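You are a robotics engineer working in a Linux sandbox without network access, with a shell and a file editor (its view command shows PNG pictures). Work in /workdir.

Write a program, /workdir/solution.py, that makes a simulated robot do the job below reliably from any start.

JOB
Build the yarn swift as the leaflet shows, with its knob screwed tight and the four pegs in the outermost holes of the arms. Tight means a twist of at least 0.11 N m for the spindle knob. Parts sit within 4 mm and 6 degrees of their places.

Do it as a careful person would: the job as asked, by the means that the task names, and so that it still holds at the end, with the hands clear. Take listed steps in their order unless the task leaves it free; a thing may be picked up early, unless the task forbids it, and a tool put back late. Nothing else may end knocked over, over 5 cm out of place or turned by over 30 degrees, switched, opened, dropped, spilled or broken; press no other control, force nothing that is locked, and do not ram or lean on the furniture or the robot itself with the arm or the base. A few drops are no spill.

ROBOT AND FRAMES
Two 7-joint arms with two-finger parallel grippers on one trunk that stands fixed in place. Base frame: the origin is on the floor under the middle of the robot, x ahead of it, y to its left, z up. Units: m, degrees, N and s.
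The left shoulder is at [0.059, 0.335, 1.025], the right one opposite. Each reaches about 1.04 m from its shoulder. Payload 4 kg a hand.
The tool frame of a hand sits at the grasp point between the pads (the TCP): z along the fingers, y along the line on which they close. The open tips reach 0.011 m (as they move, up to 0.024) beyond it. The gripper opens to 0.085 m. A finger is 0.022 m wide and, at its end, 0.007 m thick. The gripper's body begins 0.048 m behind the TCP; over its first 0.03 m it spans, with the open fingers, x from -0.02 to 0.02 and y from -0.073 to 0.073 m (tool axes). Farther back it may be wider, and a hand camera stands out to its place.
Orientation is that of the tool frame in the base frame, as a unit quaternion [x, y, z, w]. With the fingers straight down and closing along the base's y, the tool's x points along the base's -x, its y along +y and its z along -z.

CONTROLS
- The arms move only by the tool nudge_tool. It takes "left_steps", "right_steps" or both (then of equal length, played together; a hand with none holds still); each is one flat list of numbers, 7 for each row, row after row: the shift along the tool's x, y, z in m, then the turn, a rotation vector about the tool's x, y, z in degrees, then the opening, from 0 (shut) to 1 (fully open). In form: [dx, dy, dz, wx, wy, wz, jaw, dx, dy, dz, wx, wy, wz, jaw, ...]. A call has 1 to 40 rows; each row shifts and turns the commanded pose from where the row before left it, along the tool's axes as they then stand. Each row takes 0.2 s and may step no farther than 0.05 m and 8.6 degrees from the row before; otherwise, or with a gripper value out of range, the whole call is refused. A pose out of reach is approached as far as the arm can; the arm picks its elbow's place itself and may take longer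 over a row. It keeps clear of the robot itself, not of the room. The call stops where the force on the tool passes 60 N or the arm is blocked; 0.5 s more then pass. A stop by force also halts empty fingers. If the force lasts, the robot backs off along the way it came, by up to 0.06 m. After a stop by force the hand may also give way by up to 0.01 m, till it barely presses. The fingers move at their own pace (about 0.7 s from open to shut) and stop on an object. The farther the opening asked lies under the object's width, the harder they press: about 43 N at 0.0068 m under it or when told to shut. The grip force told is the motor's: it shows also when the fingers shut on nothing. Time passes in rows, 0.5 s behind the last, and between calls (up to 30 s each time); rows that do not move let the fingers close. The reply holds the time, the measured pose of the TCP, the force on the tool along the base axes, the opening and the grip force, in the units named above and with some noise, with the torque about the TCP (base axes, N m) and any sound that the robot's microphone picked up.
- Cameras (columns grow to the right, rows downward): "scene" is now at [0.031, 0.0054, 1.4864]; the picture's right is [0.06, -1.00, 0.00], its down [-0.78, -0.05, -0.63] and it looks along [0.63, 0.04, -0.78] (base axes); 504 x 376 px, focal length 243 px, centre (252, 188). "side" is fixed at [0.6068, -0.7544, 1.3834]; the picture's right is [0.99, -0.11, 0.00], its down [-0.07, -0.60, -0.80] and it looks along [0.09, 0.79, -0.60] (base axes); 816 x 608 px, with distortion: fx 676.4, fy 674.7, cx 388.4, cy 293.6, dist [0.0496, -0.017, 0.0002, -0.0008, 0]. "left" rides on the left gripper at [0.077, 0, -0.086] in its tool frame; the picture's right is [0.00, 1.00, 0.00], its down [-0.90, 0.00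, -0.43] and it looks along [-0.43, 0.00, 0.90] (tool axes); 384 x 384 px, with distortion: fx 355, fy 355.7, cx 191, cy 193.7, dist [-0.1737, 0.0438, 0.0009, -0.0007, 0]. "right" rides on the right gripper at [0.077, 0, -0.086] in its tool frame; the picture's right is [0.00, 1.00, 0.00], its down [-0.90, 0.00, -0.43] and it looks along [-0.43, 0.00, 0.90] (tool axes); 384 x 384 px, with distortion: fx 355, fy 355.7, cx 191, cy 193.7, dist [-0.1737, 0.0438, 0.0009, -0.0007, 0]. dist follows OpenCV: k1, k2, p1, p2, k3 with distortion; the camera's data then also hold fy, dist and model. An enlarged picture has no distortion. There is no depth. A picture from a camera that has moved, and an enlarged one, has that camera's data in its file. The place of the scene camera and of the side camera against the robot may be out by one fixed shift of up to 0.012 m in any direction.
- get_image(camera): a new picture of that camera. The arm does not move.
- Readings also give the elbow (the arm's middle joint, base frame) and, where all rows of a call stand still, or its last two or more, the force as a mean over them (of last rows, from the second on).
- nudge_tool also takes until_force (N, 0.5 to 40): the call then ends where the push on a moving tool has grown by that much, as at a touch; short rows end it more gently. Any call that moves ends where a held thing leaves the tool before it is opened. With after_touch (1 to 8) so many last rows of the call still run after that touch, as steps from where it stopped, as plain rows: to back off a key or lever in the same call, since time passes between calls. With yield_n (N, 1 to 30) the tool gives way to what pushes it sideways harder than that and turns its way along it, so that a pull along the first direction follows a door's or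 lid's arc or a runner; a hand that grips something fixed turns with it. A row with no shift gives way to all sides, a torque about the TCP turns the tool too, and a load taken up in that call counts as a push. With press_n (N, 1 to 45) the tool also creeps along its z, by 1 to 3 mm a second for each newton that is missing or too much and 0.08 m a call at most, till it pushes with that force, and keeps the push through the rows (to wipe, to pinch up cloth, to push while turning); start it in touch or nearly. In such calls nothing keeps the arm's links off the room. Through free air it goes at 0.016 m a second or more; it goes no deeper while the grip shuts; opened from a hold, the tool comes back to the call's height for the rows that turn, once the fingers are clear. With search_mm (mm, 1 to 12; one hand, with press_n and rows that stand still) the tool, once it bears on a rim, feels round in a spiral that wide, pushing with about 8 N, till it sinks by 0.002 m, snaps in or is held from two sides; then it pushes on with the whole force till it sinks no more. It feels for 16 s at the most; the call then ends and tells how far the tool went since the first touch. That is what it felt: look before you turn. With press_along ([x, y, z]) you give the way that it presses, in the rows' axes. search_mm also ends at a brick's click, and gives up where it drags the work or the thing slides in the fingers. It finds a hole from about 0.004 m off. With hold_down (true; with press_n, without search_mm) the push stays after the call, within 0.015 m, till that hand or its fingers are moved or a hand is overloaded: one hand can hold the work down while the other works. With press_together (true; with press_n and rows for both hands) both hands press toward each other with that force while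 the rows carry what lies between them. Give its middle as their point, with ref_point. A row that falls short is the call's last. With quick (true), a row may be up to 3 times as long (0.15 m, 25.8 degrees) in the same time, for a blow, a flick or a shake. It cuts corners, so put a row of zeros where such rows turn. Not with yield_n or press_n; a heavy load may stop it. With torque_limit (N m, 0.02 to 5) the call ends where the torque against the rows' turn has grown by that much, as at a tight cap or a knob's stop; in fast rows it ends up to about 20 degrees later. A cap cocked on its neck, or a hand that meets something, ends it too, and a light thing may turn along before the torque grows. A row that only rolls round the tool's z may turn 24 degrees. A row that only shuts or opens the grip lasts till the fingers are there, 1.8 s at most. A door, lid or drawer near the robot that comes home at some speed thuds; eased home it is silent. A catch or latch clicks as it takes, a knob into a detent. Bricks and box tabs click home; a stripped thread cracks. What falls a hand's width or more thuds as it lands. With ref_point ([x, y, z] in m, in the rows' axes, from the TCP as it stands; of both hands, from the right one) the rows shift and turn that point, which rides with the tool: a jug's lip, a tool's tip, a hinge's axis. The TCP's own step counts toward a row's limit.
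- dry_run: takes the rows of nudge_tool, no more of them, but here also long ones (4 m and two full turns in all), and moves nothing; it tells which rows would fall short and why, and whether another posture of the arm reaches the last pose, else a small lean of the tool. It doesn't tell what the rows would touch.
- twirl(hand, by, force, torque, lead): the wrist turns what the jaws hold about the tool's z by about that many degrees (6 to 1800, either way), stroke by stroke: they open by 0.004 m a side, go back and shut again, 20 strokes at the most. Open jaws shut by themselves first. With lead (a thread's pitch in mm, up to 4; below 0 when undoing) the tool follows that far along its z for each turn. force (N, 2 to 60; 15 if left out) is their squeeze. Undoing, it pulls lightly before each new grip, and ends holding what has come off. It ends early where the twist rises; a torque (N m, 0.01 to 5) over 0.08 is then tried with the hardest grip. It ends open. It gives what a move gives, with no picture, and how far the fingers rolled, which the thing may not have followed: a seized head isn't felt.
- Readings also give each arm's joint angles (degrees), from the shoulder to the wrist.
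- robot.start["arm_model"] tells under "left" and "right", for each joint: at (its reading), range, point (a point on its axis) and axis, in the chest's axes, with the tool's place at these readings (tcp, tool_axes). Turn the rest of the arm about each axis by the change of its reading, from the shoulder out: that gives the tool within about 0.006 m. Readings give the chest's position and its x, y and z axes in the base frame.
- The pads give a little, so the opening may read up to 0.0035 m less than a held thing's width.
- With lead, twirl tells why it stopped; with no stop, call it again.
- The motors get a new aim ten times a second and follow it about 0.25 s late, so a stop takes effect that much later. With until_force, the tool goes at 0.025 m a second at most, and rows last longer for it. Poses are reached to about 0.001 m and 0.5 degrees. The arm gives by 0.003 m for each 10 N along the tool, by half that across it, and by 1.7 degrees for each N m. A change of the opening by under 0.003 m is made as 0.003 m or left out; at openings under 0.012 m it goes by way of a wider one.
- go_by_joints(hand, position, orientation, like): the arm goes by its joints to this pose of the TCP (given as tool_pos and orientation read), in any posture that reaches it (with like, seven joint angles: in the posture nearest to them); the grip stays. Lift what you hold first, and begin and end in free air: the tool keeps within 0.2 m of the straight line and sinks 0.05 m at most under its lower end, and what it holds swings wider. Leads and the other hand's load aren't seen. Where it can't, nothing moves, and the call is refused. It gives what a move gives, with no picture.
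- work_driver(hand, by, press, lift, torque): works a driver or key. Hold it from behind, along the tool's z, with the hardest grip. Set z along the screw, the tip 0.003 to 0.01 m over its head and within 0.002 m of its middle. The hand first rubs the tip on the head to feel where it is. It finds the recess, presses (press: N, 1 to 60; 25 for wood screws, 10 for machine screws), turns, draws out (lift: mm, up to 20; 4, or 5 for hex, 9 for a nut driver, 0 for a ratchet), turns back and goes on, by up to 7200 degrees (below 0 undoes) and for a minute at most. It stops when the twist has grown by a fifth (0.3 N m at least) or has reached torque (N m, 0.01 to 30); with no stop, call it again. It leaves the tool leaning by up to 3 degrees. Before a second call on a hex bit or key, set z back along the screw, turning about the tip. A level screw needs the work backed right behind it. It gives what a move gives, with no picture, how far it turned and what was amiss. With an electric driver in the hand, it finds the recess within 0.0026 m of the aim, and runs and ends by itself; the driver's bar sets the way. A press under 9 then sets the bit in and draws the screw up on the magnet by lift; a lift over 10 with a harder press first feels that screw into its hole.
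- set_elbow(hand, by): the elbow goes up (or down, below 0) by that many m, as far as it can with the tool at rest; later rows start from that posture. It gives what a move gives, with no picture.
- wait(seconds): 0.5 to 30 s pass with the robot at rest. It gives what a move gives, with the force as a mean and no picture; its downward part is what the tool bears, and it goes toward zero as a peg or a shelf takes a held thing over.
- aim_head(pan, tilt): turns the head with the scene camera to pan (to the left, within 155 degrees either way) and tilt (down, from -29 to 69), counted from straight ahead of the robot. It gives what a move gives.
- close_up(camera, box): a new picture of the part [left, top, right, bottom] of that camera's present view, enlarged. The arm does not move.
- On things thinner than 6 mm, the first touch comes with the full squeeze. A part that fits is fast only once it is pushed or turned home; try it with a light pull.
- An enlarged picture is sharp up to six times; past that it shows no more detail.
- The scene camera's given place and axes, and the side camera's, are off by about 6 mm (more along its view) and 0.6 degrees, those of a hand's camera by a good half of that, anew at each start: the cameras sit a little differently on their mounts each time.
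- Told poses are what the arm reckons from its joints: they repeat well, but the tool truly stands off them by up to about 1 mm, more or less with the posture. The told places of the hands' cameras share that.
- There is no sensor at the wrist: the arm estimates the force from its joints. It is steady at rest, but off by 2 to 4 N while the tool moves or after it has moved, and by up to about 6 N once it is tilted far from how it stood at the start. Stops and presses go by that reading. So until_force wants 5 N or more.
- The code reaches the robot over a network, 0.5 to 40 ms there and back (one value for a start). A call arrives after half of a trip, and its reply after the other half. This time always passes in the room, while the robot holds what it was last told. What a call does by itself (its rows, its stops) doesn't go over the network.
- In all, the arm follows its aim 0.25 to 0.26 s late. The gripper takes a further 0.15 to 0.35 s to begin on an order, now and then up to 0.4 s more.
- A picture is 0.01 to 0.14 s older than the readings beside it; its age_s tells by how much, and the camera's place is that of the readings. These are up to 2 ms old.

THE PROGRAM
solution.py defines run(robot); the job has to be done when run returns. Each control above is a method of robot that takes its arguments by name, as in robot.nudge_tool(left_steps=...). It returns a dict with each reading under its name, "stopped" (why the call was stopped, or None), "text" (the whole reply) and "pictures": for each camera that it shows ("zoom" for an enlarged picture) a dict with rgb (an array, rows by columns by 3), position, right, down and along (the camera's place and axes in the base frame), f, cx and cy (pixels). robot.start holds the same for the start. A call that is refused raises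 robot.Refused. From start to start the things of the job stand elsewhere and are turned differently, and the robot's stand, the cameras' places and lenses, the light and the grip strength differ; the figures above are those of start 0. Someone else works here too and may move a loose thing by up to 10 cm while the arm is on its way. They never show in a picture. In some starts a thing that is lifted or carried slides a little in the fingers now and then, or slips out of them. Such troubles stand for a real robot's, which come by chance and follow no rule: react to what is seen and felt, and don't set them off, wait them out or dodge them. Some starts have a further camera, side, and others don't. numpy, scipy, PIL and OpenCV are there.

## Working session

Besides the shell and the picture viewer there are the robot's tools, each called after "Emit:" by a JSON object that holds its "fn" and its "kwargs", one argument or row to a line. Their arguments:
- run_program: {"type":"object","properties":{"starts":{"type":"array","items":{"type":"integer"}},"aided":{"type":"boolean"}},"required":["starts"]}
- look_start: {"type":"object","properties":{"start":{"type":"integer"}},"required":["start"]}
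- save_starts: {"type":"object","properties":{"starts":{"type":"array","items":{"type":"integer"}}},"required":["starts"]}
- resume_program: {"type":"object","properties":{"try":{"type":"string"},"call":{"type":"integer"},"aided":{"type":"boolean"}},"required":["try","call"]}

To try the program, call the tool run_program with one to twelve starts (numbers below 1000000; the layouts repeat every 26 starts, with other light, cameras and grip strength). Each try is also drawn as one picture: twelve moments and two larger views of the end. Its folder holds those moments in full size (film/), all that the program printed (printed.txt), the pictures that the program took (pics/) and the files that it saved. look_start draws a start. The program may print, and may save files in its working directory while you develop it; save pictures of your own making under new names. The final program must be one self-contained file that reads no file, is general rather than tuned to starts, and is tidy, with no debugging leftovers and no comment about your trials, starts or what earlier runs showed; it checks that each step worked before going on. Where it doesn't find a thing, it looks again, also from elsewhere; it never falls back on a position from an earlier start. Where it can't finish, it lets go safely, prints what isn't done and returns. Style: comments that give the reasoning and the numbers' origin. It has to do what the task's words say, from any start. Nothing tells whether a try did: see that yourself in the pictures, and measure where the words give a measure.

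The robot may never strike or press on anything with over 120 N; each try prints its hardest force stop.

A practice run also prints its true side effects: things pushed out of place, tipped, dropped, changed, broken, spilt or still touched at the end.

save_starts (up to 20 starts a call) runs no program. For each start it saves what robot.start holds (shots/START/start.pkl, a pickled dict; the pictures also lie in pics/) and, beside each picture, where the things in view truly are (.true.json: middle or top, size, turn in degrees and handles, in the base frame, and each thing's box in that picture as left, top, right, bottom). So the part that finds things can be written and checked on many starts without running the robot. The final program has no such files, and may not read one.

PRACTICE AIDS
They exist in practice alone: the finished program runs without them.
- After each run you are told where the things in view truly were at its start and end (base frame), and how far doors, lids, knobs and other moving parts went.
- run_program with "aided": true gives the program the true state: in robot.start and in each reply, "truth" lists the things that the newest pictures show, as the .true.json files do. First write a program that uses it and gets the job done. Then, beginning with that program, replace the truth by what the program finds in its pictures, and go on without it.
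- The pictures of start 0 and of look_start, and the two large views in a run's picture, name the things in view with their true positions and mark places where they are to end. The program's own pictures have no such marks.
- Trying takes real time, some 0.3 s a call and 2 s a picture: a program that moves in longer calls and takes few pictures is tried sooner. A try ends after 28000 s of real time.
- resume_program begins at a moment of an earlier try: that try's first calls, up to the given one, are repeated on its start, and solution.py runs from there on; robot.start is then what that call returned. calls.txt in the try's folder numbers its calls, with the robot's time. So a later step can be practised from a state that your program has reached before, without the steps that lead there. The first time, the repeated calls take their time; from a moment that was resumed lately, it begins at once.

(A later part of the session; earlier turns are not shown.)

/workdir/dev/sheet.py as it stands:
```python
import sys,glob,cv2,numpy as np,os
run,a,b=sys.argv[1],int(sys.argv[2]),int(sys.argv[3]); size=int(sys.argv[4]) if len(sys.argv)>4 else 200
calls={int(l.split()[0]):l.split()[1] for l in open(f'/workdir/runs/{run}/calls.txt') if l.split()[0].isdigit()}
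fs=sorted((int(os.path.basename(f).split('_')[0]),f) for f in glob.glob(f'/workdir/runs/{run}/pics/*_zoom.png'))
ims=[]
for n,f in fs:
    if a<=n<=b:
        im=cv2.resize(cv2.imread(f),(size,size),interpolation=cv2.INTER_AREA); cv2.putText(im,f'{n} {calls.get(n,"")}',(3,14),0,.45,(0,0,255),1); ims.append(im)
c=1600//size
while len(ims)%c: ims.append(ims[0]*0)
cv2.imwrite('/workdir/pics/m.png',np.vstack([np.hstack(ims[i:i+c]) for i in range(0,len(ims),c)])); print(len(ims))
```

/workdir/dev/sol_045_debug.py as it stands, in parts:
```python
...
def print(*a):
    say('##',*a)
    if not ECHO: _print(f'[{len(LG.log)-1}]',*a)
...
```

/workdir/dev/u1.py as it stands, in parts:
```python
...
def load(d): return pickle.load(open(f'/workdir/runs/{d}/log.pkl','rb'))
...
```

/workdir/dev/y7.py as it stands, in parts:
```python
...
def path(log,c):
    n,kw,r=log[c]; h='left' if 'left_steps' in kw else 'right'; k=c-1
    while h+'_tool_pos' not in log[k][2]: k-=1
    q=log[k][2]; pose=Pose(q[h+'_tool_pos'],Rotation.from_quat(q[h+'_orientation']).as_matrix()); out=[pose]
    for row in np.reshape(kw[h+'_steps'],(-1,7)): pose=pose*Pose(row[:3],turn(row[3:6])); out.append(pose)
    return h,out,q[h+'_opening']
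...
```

View /workdir/pics/m.png

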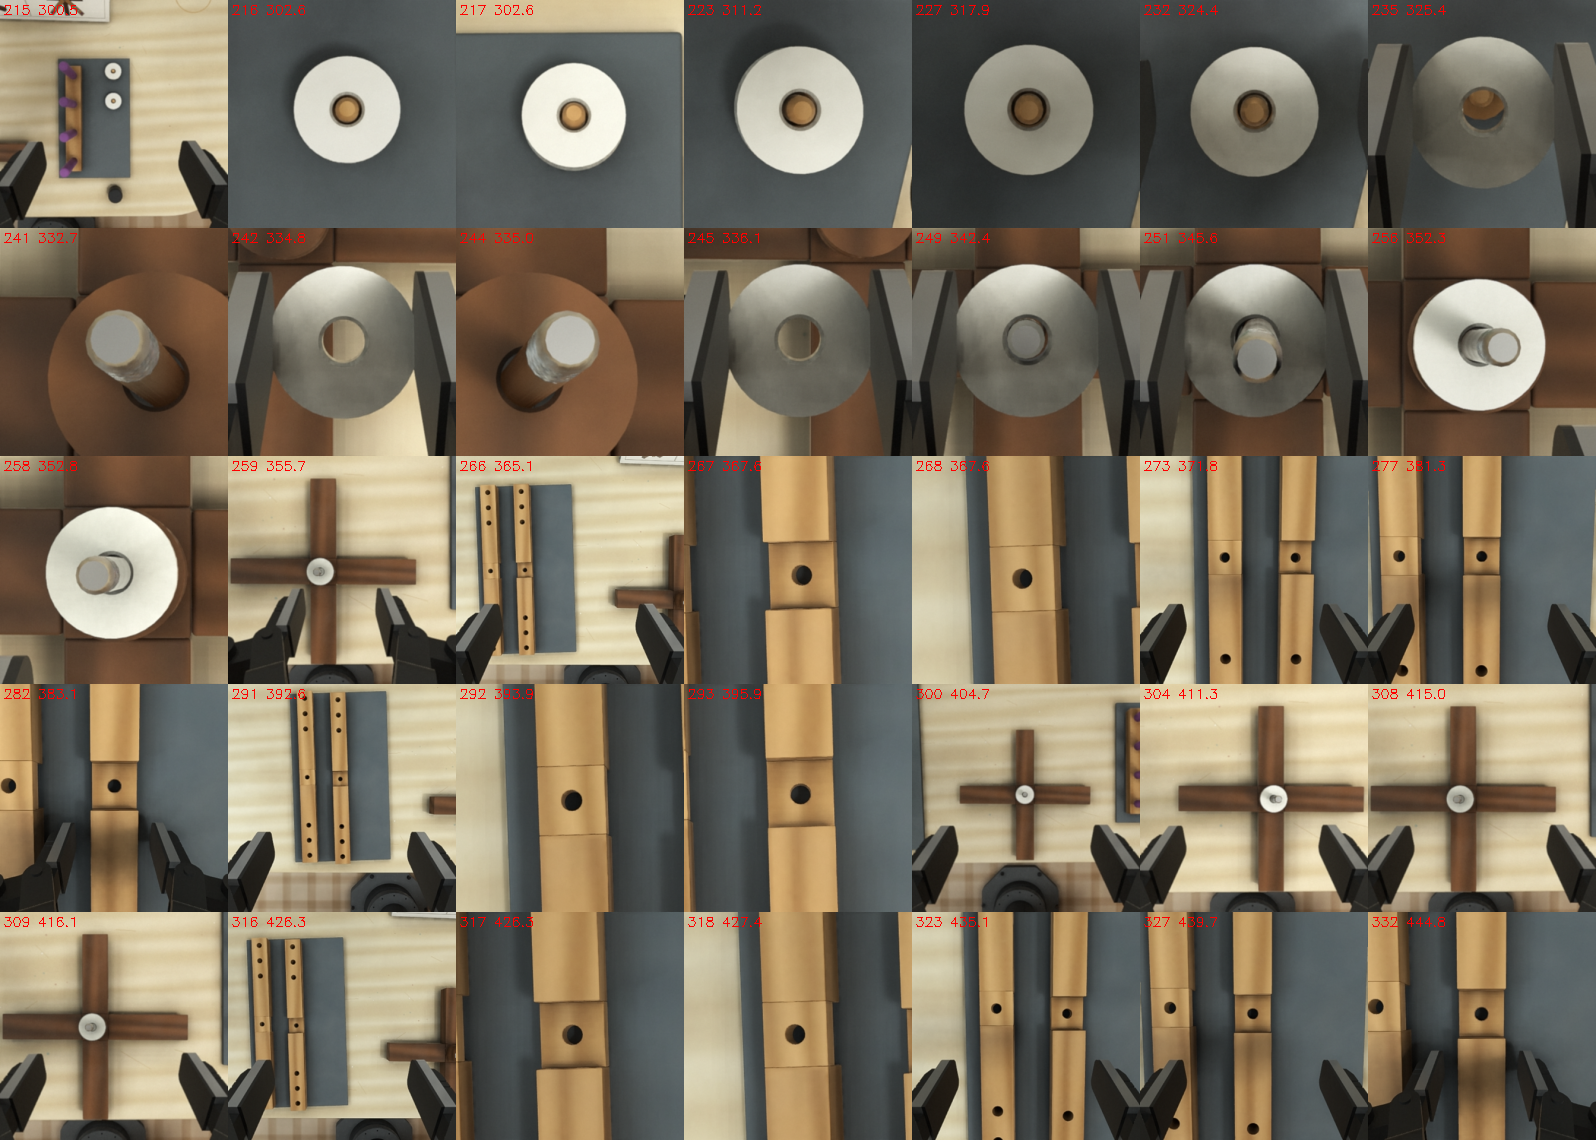

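```bash
cd /workdir; python3 dev/sheet.py 055_start83 333 420 320; ls runs/055_start83/pics | grep png | sed -n '85,125p' | tr '\n' ' '; sed -n '262,335p' runs/055_start83/calls.txt | awk '{printf "%s %s %s| ", $1,$2,substr($4,1,5)} END{print ""}'
```

```text
25
282_zoom.png 291_zoom.png 292_zoom.png 293_zoom.png 300_zoom.png 304_zoom.png 308_zoom.png 309_zoom.png 316_zoom.png 317_zoom.png 318_zoom.png 323_zoom.png 327_zoom.png 332_zoom.png 336_zoom.png 343_zoom.png 344_zoom.png 345_zoom.png 351_zoom.png 356_zoom.png 360_zoom.png 361_zoom.png 367_zoom.png 368_zoom.png 369_zoom.png 372_zoom.png 373_zoom.png 382_zoom.png 383_zoom.png 388_zoom.png 393_zoom.png 399_zoom.png 404_zoom.png 412_zoom.png 413_zoom.png 414_zoom.png 420_zoom.png 421_zoom.png 429_zoom.png 433_zoom.png 437_zoom.png 262 361.5 nudge| 263 362.9 nudge| 264 362.9 close| 265 364.3 nudge| 266 365.1 go_by| 267 367.6 nudge| 268 367.6 close| 269 368.8 nudge| 270 369.5 go_by| 271 371.6 nudge| 272 371.6 close| 273 371.8 close| 274 376.4 nudge| 275 377.5 nudge| 276 378.2 go_by| 277 381.3 nudge| 278 382.0 nudge| 279 382.1 close| 280 382.4 close| 281 382.7 close| 282 383.1 dry_r| 283 384.2 nudge| 284 385.0 go_by| 285 388.5 nudge| 286 388.5 close| 287 389.6 nudge| 288 390.3 go_by| 289 392.5 nudge| 290 392.5 close| 291 392.6 dry_r| 292 393.9 nudge| 293 395.9 nudge| 294 398.6 nudge| 295 398.6 close| 296 400.3 nudge| 297 401.6 nudge| 298 401.6 close| 299 403.3 nudge| 300 404.7 nudge| 301 405.4 go_by| 302 407.3 nudge| 303 409.6 nudge| 304 411.3 nudge| 305 411.3 close| 306 411.6 close| 307 411.9 close| 308 415.0 nudge| 309 416.1 nudge| 310 416.9 go_by| 311 420.8 nudge| 312 421.5 nudge| 313 421.5 close| 314 423.0 nudge| 315 423.8 go_by| 316 426.3 nudge| 317 426.3 close| 318 427.4 nudge| 319 428.2 go_by| 320 430.3 nudge| 321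 430.3 close| 322 430.4 close| 323 435.1 nudge| 324 436.2 nudge| 325 436.9 go_by| 326 439.0 nudge| 327 439.7 nudge| 328 439.7 close| 329 440.1 close| 330 440.4 close| 331 444.1 nudge| 332 444.8 nudge| 333 444.8 close| 334 445.1 close| 335 446.8 nudge| 
```

View /workdir/pics/m.png

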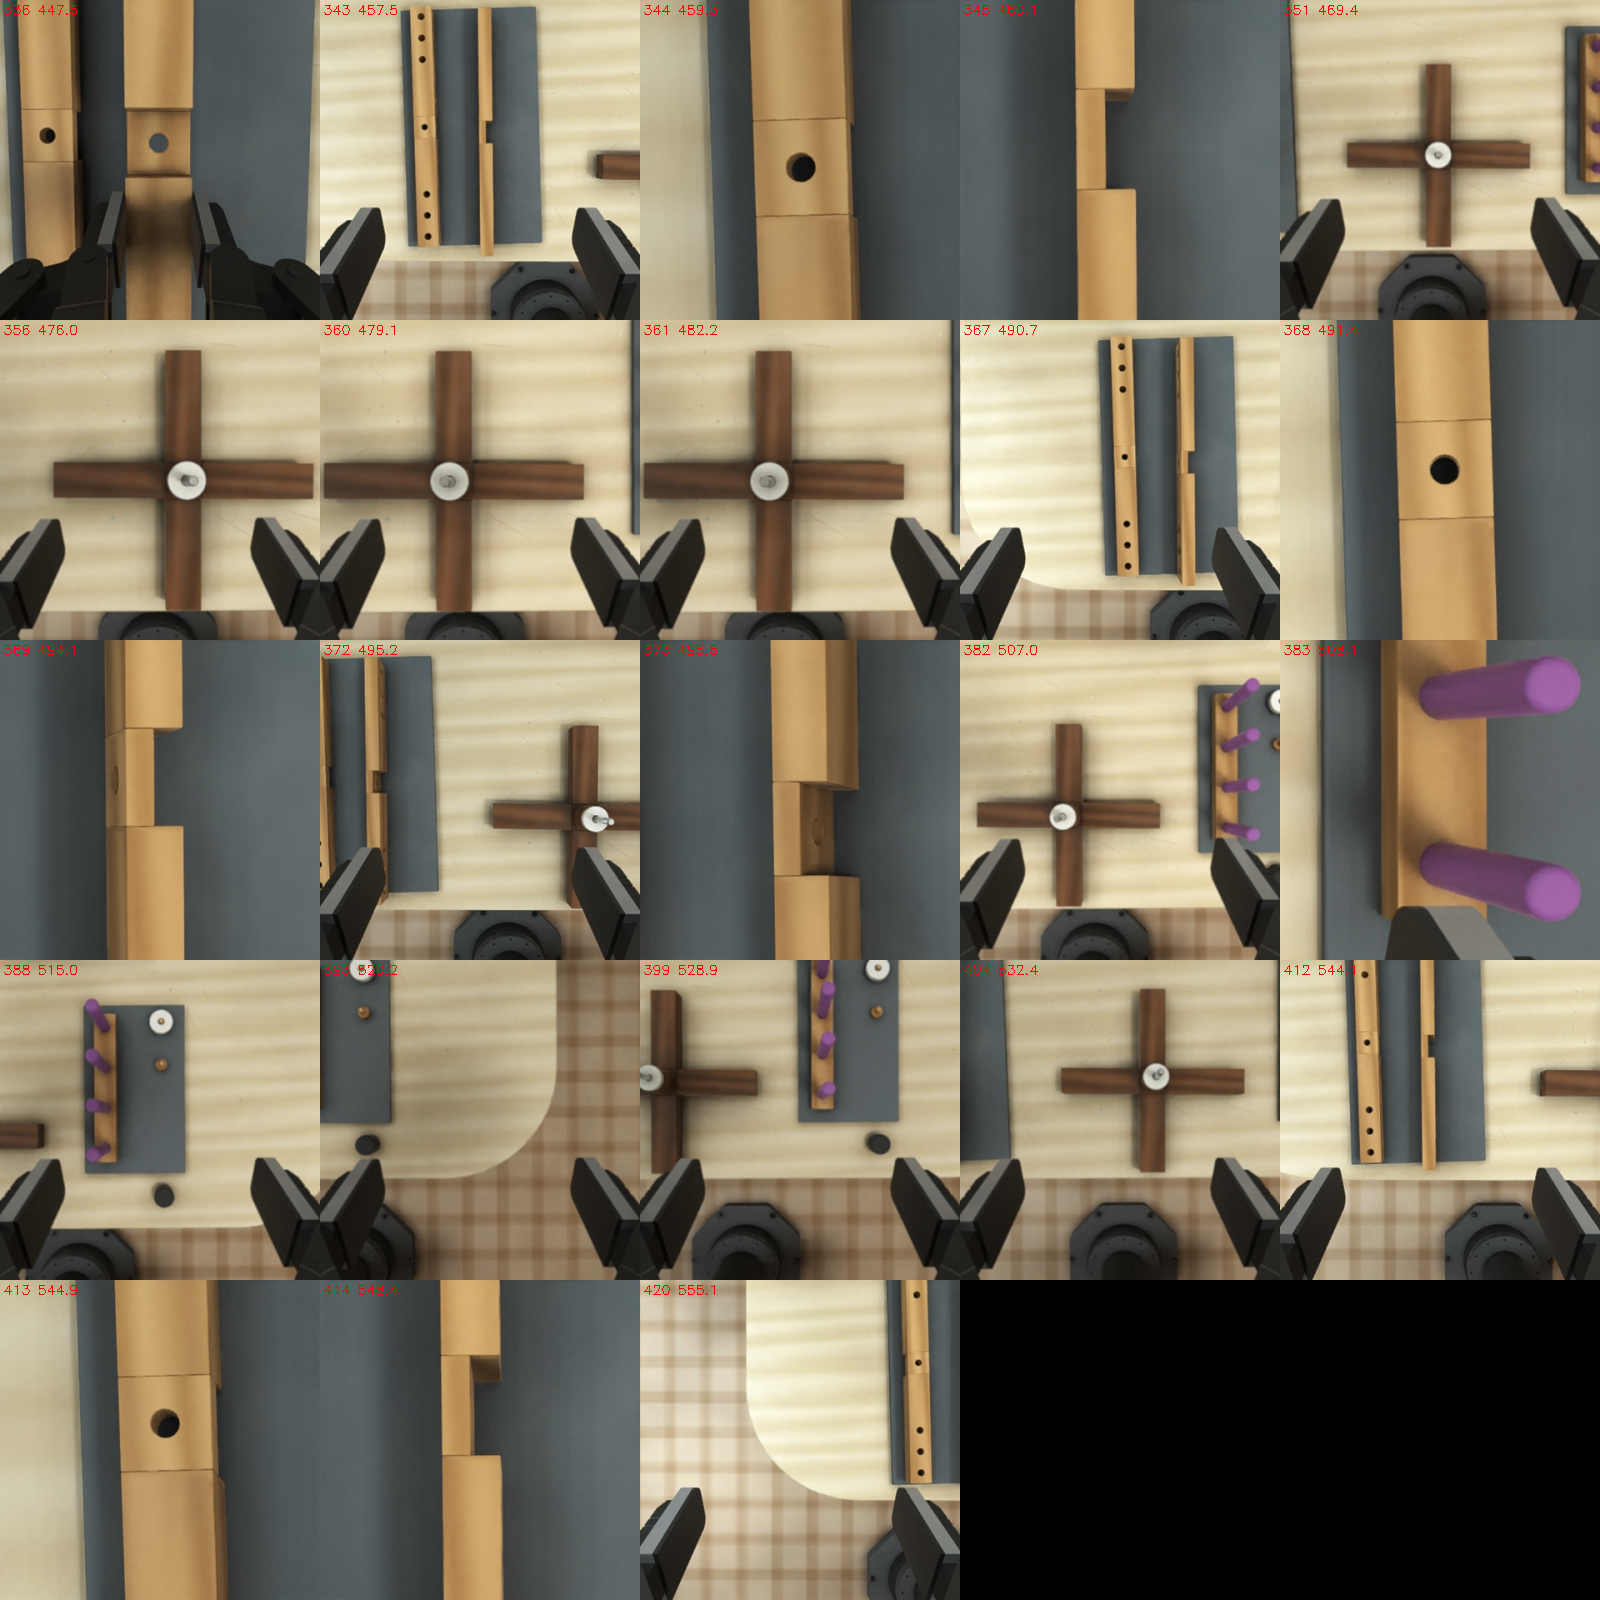

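```bash
cd /workdir; python3 - <<'E'
import glob,cv2,numpy as np,os
fs=sorted((int(os.path.basename(f).split('_')[0]),f) for f in glob.glob('/workdir/runs/055_start82/pics/*_zoom.png'))
print(len(fs),fs[-1][0])
E
python3 dev/sheet.py 055_start82 455 800 160
```

```text
495 1929
120
```

View /workdir/pics/m.png

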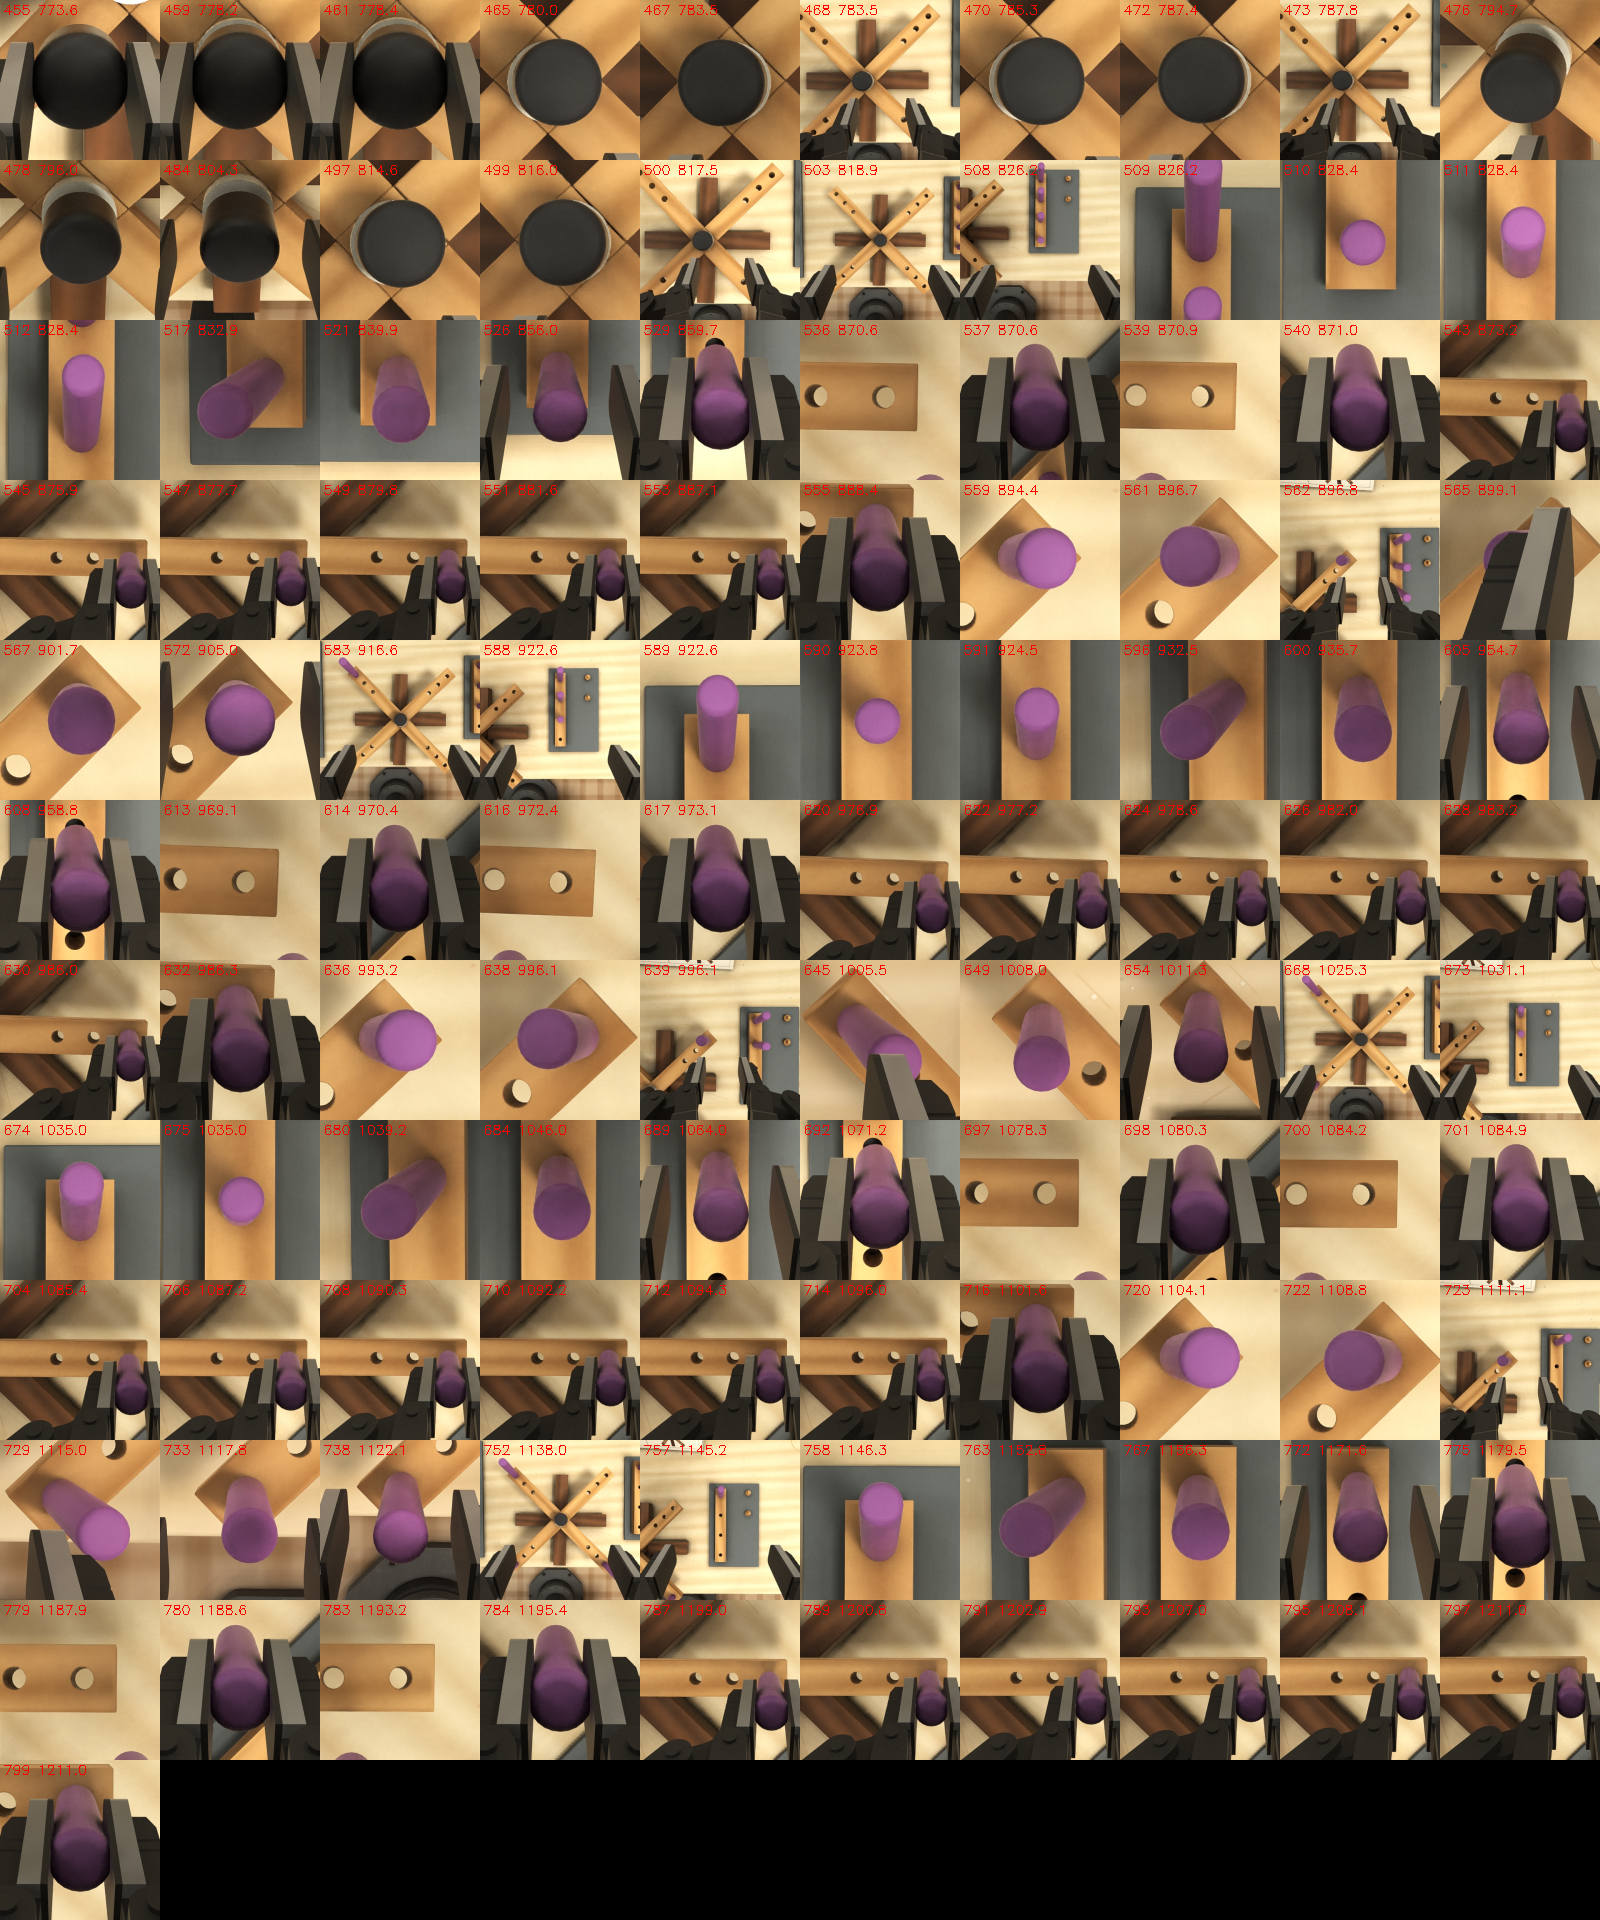

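```bash
cd /workdir; python3 dev/sheet.py 055_start82 797 1010 228
```

```text
63
```

View /workdir/pics/m.png

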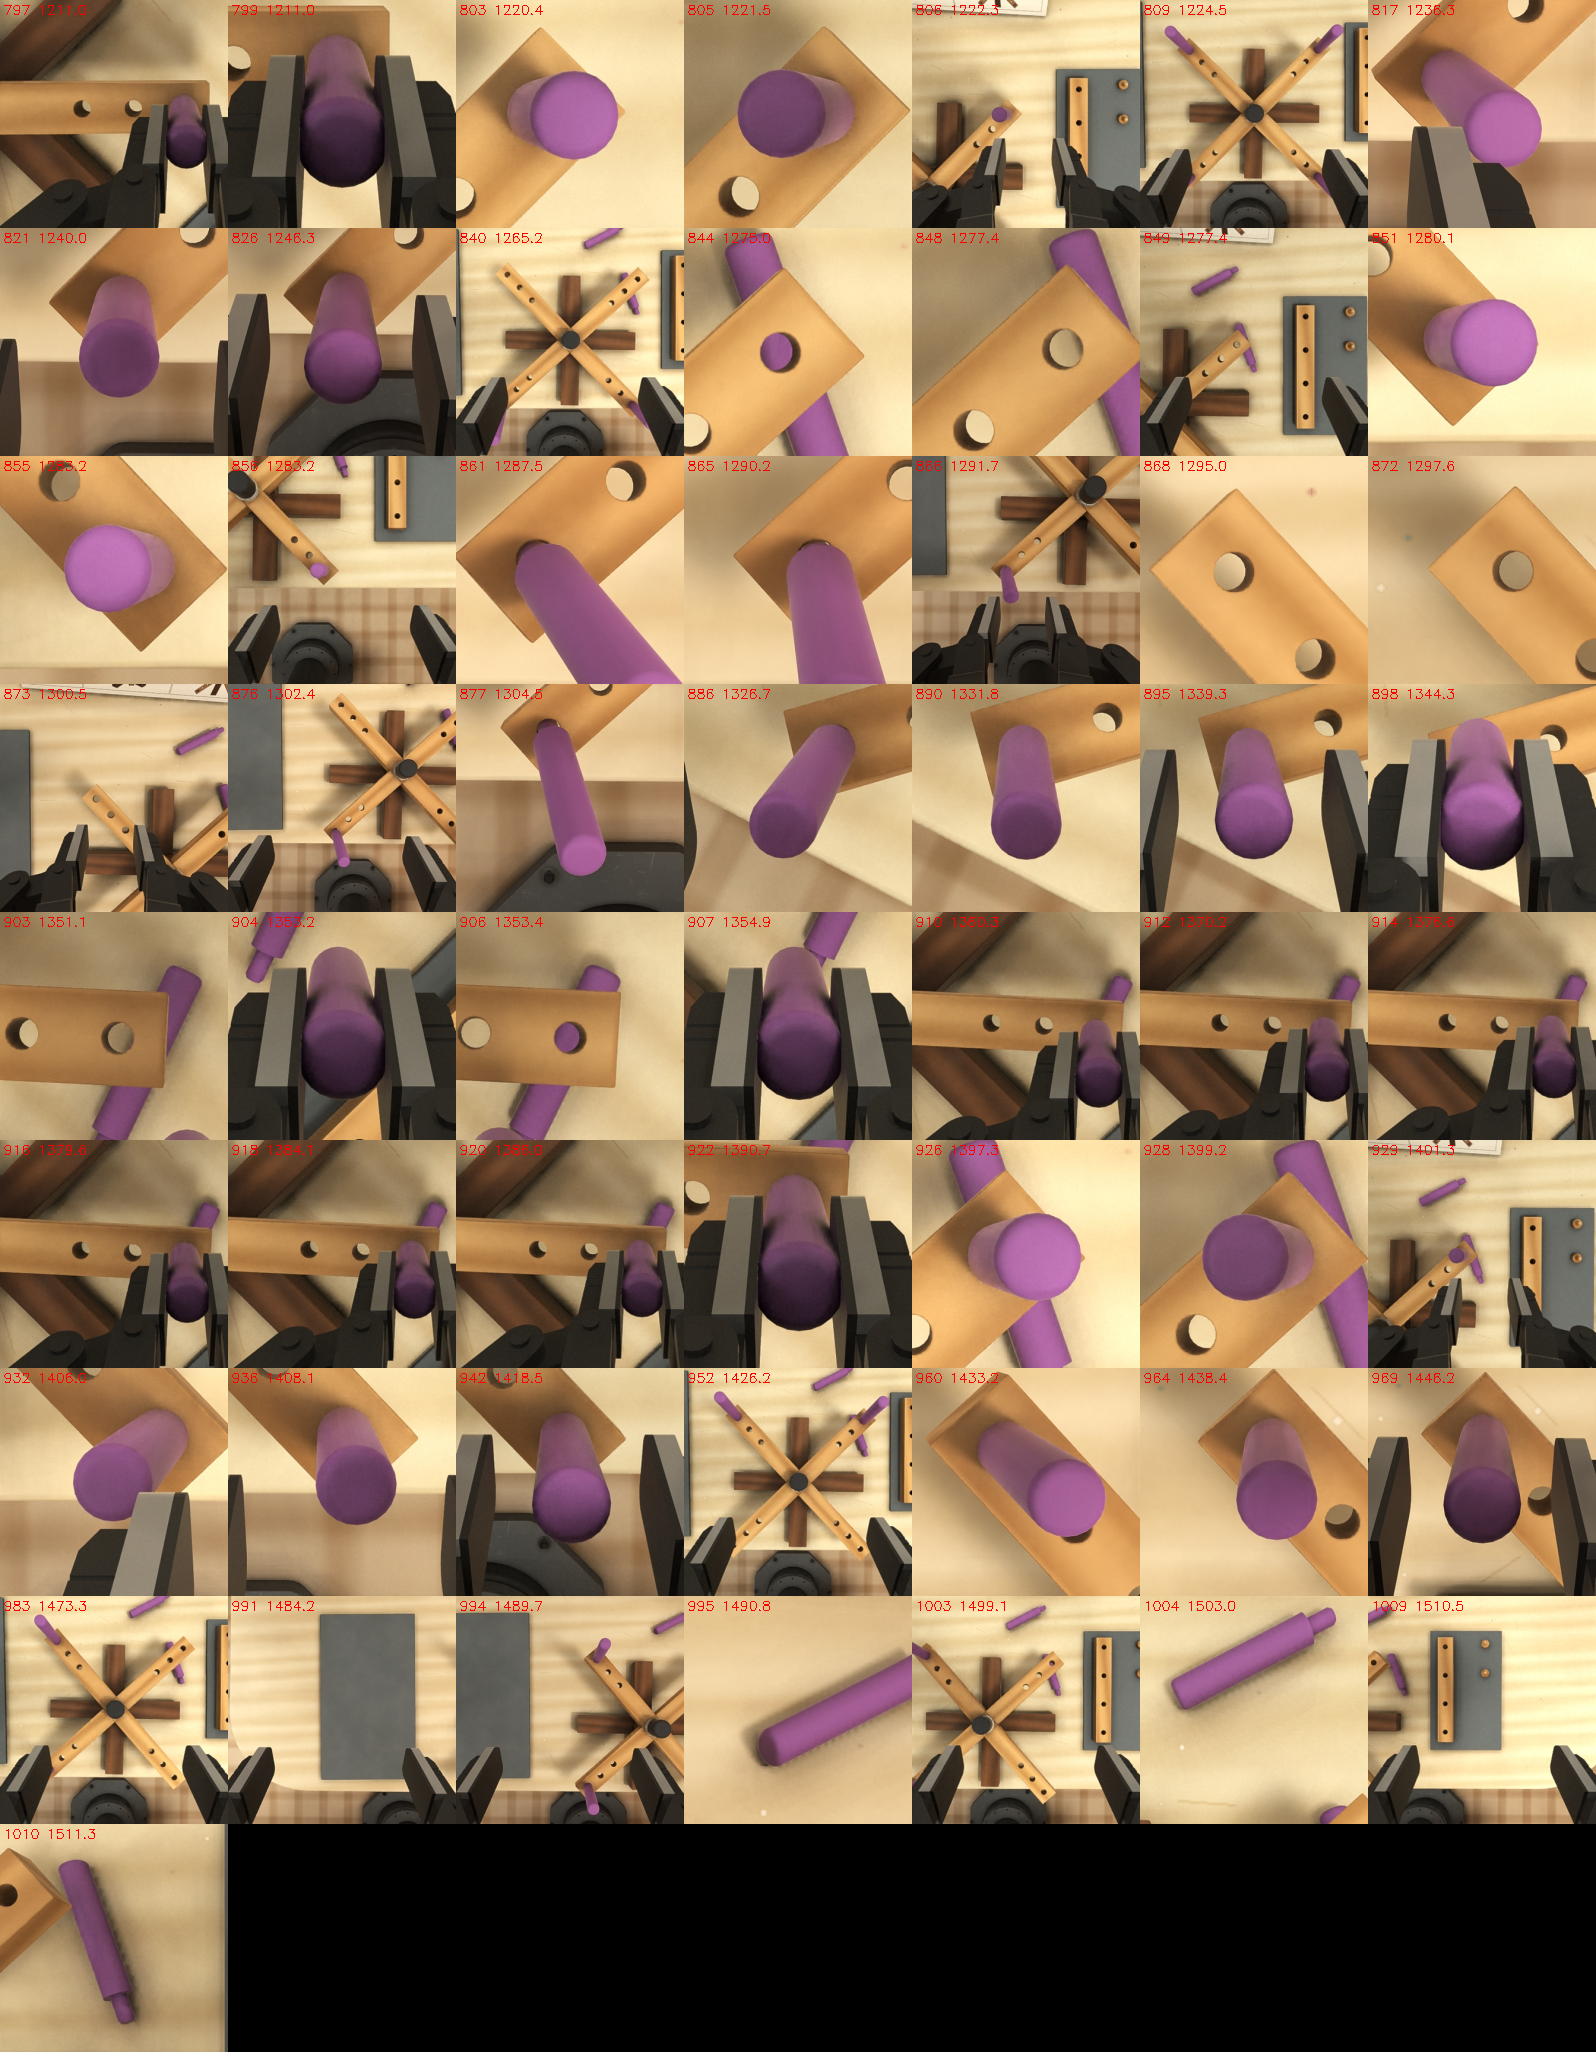

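```bash
cd /workdir; cat > dev/cmap.py <<'E'
import sys,glob,os,json,numpy as np
run,a,b=sys.argv[1],int(sys.argv[2]),int(sys.argv[3])
L=[l.split() for l in open(f'/workdir/runs/{run}/calls.txt') if l.split()[0].isdigit()]
fs=sorted((int(os.path.basename(f).split('_')[0]),f) for f in glob.glob(f'/workdir/runs/{run}/pics/*_zoom.png'))
cu=[i for i,l in enumerate(L) if l[3]=='close_up']; assert len(cu)==len(fs),(len(cu),len(fs))
m=dict(zip(cu,fs)); ks=[i for i in cu if a<=m[i][0]<=b]
for i in range(ks[0],ks[-1]+1):
    s=f'{L[i][0]} {L[i][3]} {float(L[i][1])-float(L[i-1][1]):.1f}s'
    if i in m:
        j=json.load(open(m[i][1][:-4]+'.json')); s+=f' pic {m[i][0]} cam {np.round(j["position"],4)} along {np.round(j["along"],3)} right {np.round(j["right"],3)}'
    print(s)
E
python3 dev/cmap.py 055_start82 729 752; echo; python3 dev/cmap.py 055_start82 806 844; head -c 600 runs/055_start82/pics/826_zoom.json
```

```text
675 close_up 0.0s pic 729 cam [0.5575 0.1246 1.0666] along [-0.065 -0.003 -0.998] right [ 0.002 -1.     0.002]
676 nudge_tool 1.1s
677 go_by_joints 0.8s
678 nudge_tool 2.1s
679 close_up 0.0s pic 733 cam [0.5578 0.0847 1.0468] along [-0.065 -0.002 -0.998] right [ 0.002 -1.     0.002]
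680 dry_run 0.2s
681 nudge_tool 1.2s
682 nudge_tool 1.9s
683 nudge_tool 3.7s
684 close_up 0.0s pic 738 cam [0.5566 0.0815 0.9953] along [-0.065 -0.002 -0.998] right [ 0.002 -1.     0.002]
685 nudge_tool 1.3s
686 nudge_tool 8.5s
687 nudge_tool 5.4s
688 nudge_tool 1.3s
689 nudge_tool 1.5s
690 nudge_tool 1.5s
691 go_by_joints 0.8s
692 nudge_tool 4.9s
693 nudge_tool 1.1s
694 go_by_joints 0.8s
695 nudge_tool 3.9s
696 nudge_tool 1.3s
697 close_up 0.0s pic 752 cam [ 0.6319 -0.0289  1.1409] along [-0.005  0.    -1.   ] right [ 0.003 -1.    -0.   ]

750 close_up 0.0s pic 806 cam [ 0.7432 -0.1667  1.083 ] along [-0.008 -0.002 -1.   ] right [-0.004 -1.     0.002]
751 nudge_tool 3.3s
752 nudge_tool 1.5s
753 close_up 0.1s pic 809 cam [ 0.6325 -0.0298  1.1406] along [-0.008 -0.002 -1.   ] right [-0.004 -1.     0.002]
754 nudge_tool 2.4s
755 go_by_joints 0.7s
756 nudge_tool 3.9s
757 dry_run 0.1s
758 nudge_tool 1.1s
759 go_by_joints 0.7s
760 nudge_tool 3.9s
761 close_up 0.0s pic 817 cam [0.5556 0.1212 1.0669] along [-0.063  0.003 -0.998] right [-0.002 -1.    -0.003]
762 nudge_tool 1.1s
763 go_by_joints 0.8s
764 nudge_tool 2.1s
765 close_up 0.0s pic 821 cam [0.5552 0.0812 1.0473] along [-0.063  0.003 -0.998] right [-0.002 -1.    -0.003]
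766 dry_run 0.2s
767 nudge_tool 1.2s
768 nudge_tool 1.9s
769 nudge_tool 3.5s
770 close_up 0.1s pic 826 cam [0.5565 0.0819 0.9942] along [-0.062  0.003 -0.998] right [-0.002 -1.    -0.003]
771 nudge_tool 1.3s
772 nudge_tool 8.5s
773 nudge_tool 5.1s
774 nudge_tool 1.3s
775 nudge_tool 1.5s
776 nudge_tool 1.6s
777 go_by_joints 0.7s
778 nudge_tool 5.0s
779 nudge_tool 1.1s
780 go_by_joints 0.7s
781 nudge_tool 3.9s
782 nudge_tool 0.7s
783 close_up 0.0s pic 840 cam [ 0.6316 -0.0287  1.1406] along [-0.008 -0.001 -1.   ] right [-0.004 -1.     0.001]
784 nudge_tool 2.2s
785 go_by_joints 0.7s
786 nudge_tool 2.9s
787 close_up 0.0s pic 844 cam [ 0.7414 -0.1186  1.0831] along [-0.008 -0.002 -1.   ] right [-0.004 -1.     0.002]
{"position": [0.5565, 0.0819, 0.9942], "right": [-0.002, -1.0, -0.003], "down": [-0.9981, 0.0019, 0.0624], "along": [-0.0623, 0.0031, -0.9981], "f": 904.4, "cx": 201.1, "cy": -10.8, "age_s": 0.029}
```

```bash
cd /workdir; cat > solution.py <<'E'
import numpy as np
def show(tag,r):
    print(tag,{k:r[k] for k in r if k.startswith('left_') and 'joint' not in k and 'elbow' not in k},r.get('stopped'),[r[k] for k in r if 'sound' in k])
def look(robot):
    r=robot.get_image(camera='scene'); robot.get_image(camera='left')
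    t=r['truth']; t=t['things'] if isinstance(t,dict) else t
    for x in t:
        if x['name'] in('yarn peg','swift arm','spindle foot'): print('  ',x['name'],x['centre'],x['yaw'],x['tilt'])
def run(robot):
    show('start',robot.start); show('wait',robot.wait(seconds=0.5)); look(robot)
    show('open',robot.nudge_tool(left_steps=[0,0,0,0,0,0,0.032/0.085])); look(robot)
E
```

```text
(no output)
```

Emit:
{"fn": "resume_program", "kwargs": {
  "try": "055_start82",
  "call": 773,
  "aided": true
}}

```text
start 82: the program ran to its end; ended at 1179 s after 6 calls; force stops 0; side effects: none; picture: runs/056_start82/film.png
truly, at the start (base frame, m): spindle foot middle [0.691, -0.011, 0.789], turned 120.0 degrees; cross foot middle [0.695, 0.236, 0.758], turned 1.0 degrees; spindle spacer middle [0.66, -0.32, 0.761], turned 98.0 degrees; nylon washer middle [0.735, -0.335, 0.757], turned -90.0 degrees; nylon washer middle [0.795, -0.335, 0.757], turned -90.0 degrees; swift arm middle [0.694, 0.304, 0.755], turned 1.0 degrees; swift arm middle [0.692, 0.37, 0.755], turned 1.0 degrees; yarn peg middle [0.615, -0.255, 0.792], turned -90.0 degrees; yarn peg middle [0.672, -0.255, 0.792], turned -90.0 degrees; yarn peg middle [0.729, -0.255, 0.792], turned -90.0 degrees; yarn peg middle [0.786, -0.255, 0.792], turned -90.0 degrees; spindle knob middle [0.539, -0.286, 0.751], turned 77.0 degrees; peg board middle [0.7, -0.295, 0.751], turned -90.0 degrees
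truly, at the end (base frame, m): spindle foot middle [0.636, -0.028, 0.789], turned 89.0 degrees; cross foot middle [0.635, -0.029, 0.752], turned -1.0 degrees; spindle spacer middle [0.636, -0.028, 0.779], turned 58.0 degrees; nylon washer middle [0.636, -0.028, 0.797], turned -92.0 degrees; nylon washer middle [0.636, -0.028, 0.821], turned -114.0 degrees; swift arm middle [0.635, -0.028, 0.809], turned -48.0 degrees; swift arm middle [0.635, -0.028, 0.809], turned 44.0 degrees; yarn peg middle [0.732, -0.154, 0.748], turned -71.0 degrees; yarn peg middle [0.523, -0.135, 0.846], turned 91.0 degrees; yarn peg middle [0.517, 0.08, 0.854], turned 144.0 degrees; yarn peg middle [0.853, -0.099, 0.748], turned 28.0 degrees; spindle knob middle [0.636, -0.028, 0.836], turned 77.0 degrees; peg board middle [0.7, -0.295, 0.751], turned -90.0 degrees
start {'left_tool_pos': [0.5191, -0.1322, 0.8857], 'left_orientation': [0.908, -0.374, 0.177, 0.072], 'left_force': [0.0, -0.1, -0.9], 'left_mean force': [-0.1, -0.11, -0.87], 'left_moment': [0.09, 0.02, 0.18], 'left_opening': 0.0156, 'left_grip_force': 43.7} None []
wait {'left_tool_pos': [0.5191, -0.1323, 0.8859], 'left_orientation': [0.908, -0.374, 0.177, 0.071], 'left_force': [0.0, 0.1, -0.9], 'left_mean force': [-0.02, -0.01, -0.89], 'left_moment': [0.08, 0.01, 0.18], 'left_opening': 0.0156, 'left_grip_force': 43.8} None []
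   spindle foot [0.636, -0.028, 0.789] 89.0 0
   swift arm [0.635, -0.028, 0.809] -48.0 0
   swift arm [0.635, -0.028, 0.809] 44.0 179
   yarn peg [0.732, -0.154, 0.748] -71.0 90
   yarn peg [0.524, -0.135, 0.846] 92.0 1
   yarn peg [0.517, 0.08, 0.854] 144.0 22
   yarn peg [0.853, -0.099, 0.748] 28.0 90
open {'left_tool_pos': [0.5191, -0.1323, 0.8859], 'left_orientation': [0.908, -0.374, 0.177, 0.071], 'left_force': [-0.1, 0.0, -0.9], 'left_mean force': [-0.02, -0.03, -0.88], 'left_moment': [0.08, 0.01, 0.19], 'left_opening': 0.032, 'left_grip_force': 0.1} None []
   spindle foot [0.636, -0.028, 0.789] 89.0 0
   swift arm [0.635, -0.028, 0.809] -48.0 0
   swift arm [0.635, -0.028, 0.809] 44.0 179
   yarn peg [0.732, -0.154, 0.748] -71.0 90
   yarn peg [0.523, -0.135, 0.846] 91.0 1
   yarn peg [0.517, 0.08, 0.854] 144.0 22
   yarn peg [0.853, -0.099, 0.748] 28.0 90
```

```bash
cd /workdir; cat > solution.py <<'E'
import numpy as np
def show(tag,r):
    print(tag,{k:r[k] for k in r if k.startswith('left_') and 'elbow' not in k},r.get('stopped'),[r[k] for k in r if 'sound' in k])
def look(robot):
    r=robot.get_image(camera='scene'); robot.get_image(camera='left')
    t=r['truth']; t=t['things'] if isinstance(t,dict) else t
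    for x in t:
        if x['name'] in('yarn peg','swift arm','spindle foot'): print('  ',x['name'],x['centre'],x['yaw'],x['tilt'])
def run(robot):
    show('start',robot.start); print(robot.start['text'][:700]); look(robot)
E
```

```text
(no output)
```

Emit:
{"fn": "resume_program", "kwargs": {
  "try": "055_start82",
  "call": 771,
  "aided": true
}}

```text
start 82: the program ran to its end; ended at 1163 s after 2 calls; force stops 0; side effects: ys peg2 is still touched; picture: runs/057_start82/film.png
truly, at the start (base frame, m): spindle foot middle [0.691, -0.011, 0.789], turned 120.0 degrees; cross foot middle [0.695, 0.236, 0.758], turned 1.0 degrees; spindle spacer middle [0.66, -0.32, 0.761], turned 98.0 degrees; nylon washer middle [0.735, -0.335, 0.757], turned -90.0 degrees; nylon washer middle [0.795, -0.335, 0.757], turned -90.0 degrees; swift arm middle [0.694, 0.304, 0.755], turned 1.0 degrees; swift arm middle [0.692, 0.37, 0.755], turned 1.0 degrees; yarn peg middle [0.615, -0.255, 0.792], turned -90.0 degrees; yarn peg middle [0.672, -0.255, 0.792], turned -90.0 degrees; yarn peg middle [0.729, -0.255, 0.792], turned -90.0 degrees; yarn peg middle [0.786, -0.255, 0.792], turned -90.0 degrees; spindle knob middle [0.539, -0.286, 0.751], turned 77.0 degrees; peg board middle [0.7, -0.295, 0.751], turned -90.0 degrees
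truly, at the end (base frame, m): spindle foot middle [0.634, -0.029, 0.789], turned 90.0 degrees; cross foot middle [0.634, -0.029, 0.752], turned -1.0 degrees; spindle spacer middle [0.635, -0.029, 0.779], turned 55.0 degrees; nylon washer middle [0.635, -0.029, 0.797], turned -95.0 degrees; nylon washer middle [0.634, -0.029, 0.821], turned 164.0 degrees; swift arm middle [0.634, -0.028, 0.809], turned -135.0 degrees; swift arm middle [0.634, -0.028, 0.809], turned -45.0 degrees; yarn peg middle [0.525, -0.138, 0.848], turned -31.0 degrees; yarn peg middle [0.525, 0.082, 0.847], turned 136.0 degrees; yarn peg middle [0.742, 0.082, 0.848], turned 57.0 degrees; yarn peg middle [0.743, -0.138, 0.849], turned -45.0 degrees; spindle knob middle [0.634, -0.029, 0.836], turned 77.0 degrees; arm board middle [0.694, 0.303, 0.743], turned -89.0 degrees; peg board middle [0.7, -0.295, 0.751], turned -90.0 degrees
start {'left_tool_pos': [0.5179, 0.0811, 0.886], 'left_orientation': [0.982, 0.0, 0.19, -0.002], 'left_force': [0.0, -1.3, -0.5], 'left_mean force': [-0.09, -1.31, -0.45], 'left_moment': [0.06, -0.08, 0.4], 'left_opening': 0.0156, 'left_grip_force': 43.7, 'left_joint angles': [28.3, 29.1, -10.8, 106.0, 35.8, 32.4, -65.2]} None []
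clock: 1163.1
left_tool_pos: [0.5179, 0.0811, 0.886]
left_orientation: [0.982, 0.0, 0.19, -0.002]
left_force: [0.0, -1.3, -0.5]
left_mean force: [-0.09, -1.31, -0.45]
left_moment: [0.06, -0.08, 0.4]
left_opening: 0.0156
left_grip_force: 43.7
left_joint angles: [28.3, 29.1, -10.8, 106.0, 35.8, 32.4, -65.2]
left_elbow: [0.2419, 0.238, 1.3931]
right_tool_pos: [0.5795, -0.3999, 1.0302]
right_orientation: [0.976, -0.001, 0.217, 0.001]
right_force: [-0.2, 0.5, 1.1]
right_mean force: [-0.28, 0.46, 1.0]
right_moment: [-0.08, 0.11, -0.04]
right_opening: 0.0853
right_grip_force: 0.0
right_joint angles: [-9.2, 14.4, 1.4, 98.4, -6.8, 42.7, 14.3]
right_elbow: [0.1622, -0.352, 1.432]
left joints allow a t
   spindle foot [0.634, -0.029, 0.789] 90.0 0
   swift arm [0.634, -0.028, 0.809] -135.0 0
   swift arm [0.634, -0.028, 0.809] -45.0 180
   yarn peg [0.525, -0.138, 0.848] -31.0 0
   yarn peg [0.525, 0.082, 0.847] 136.0 0
   yarn peg [0.742, 0.082, 0.848] 57.0 0
   yarn peg [0.743, -0.138, 0.849] -45.0 0
```

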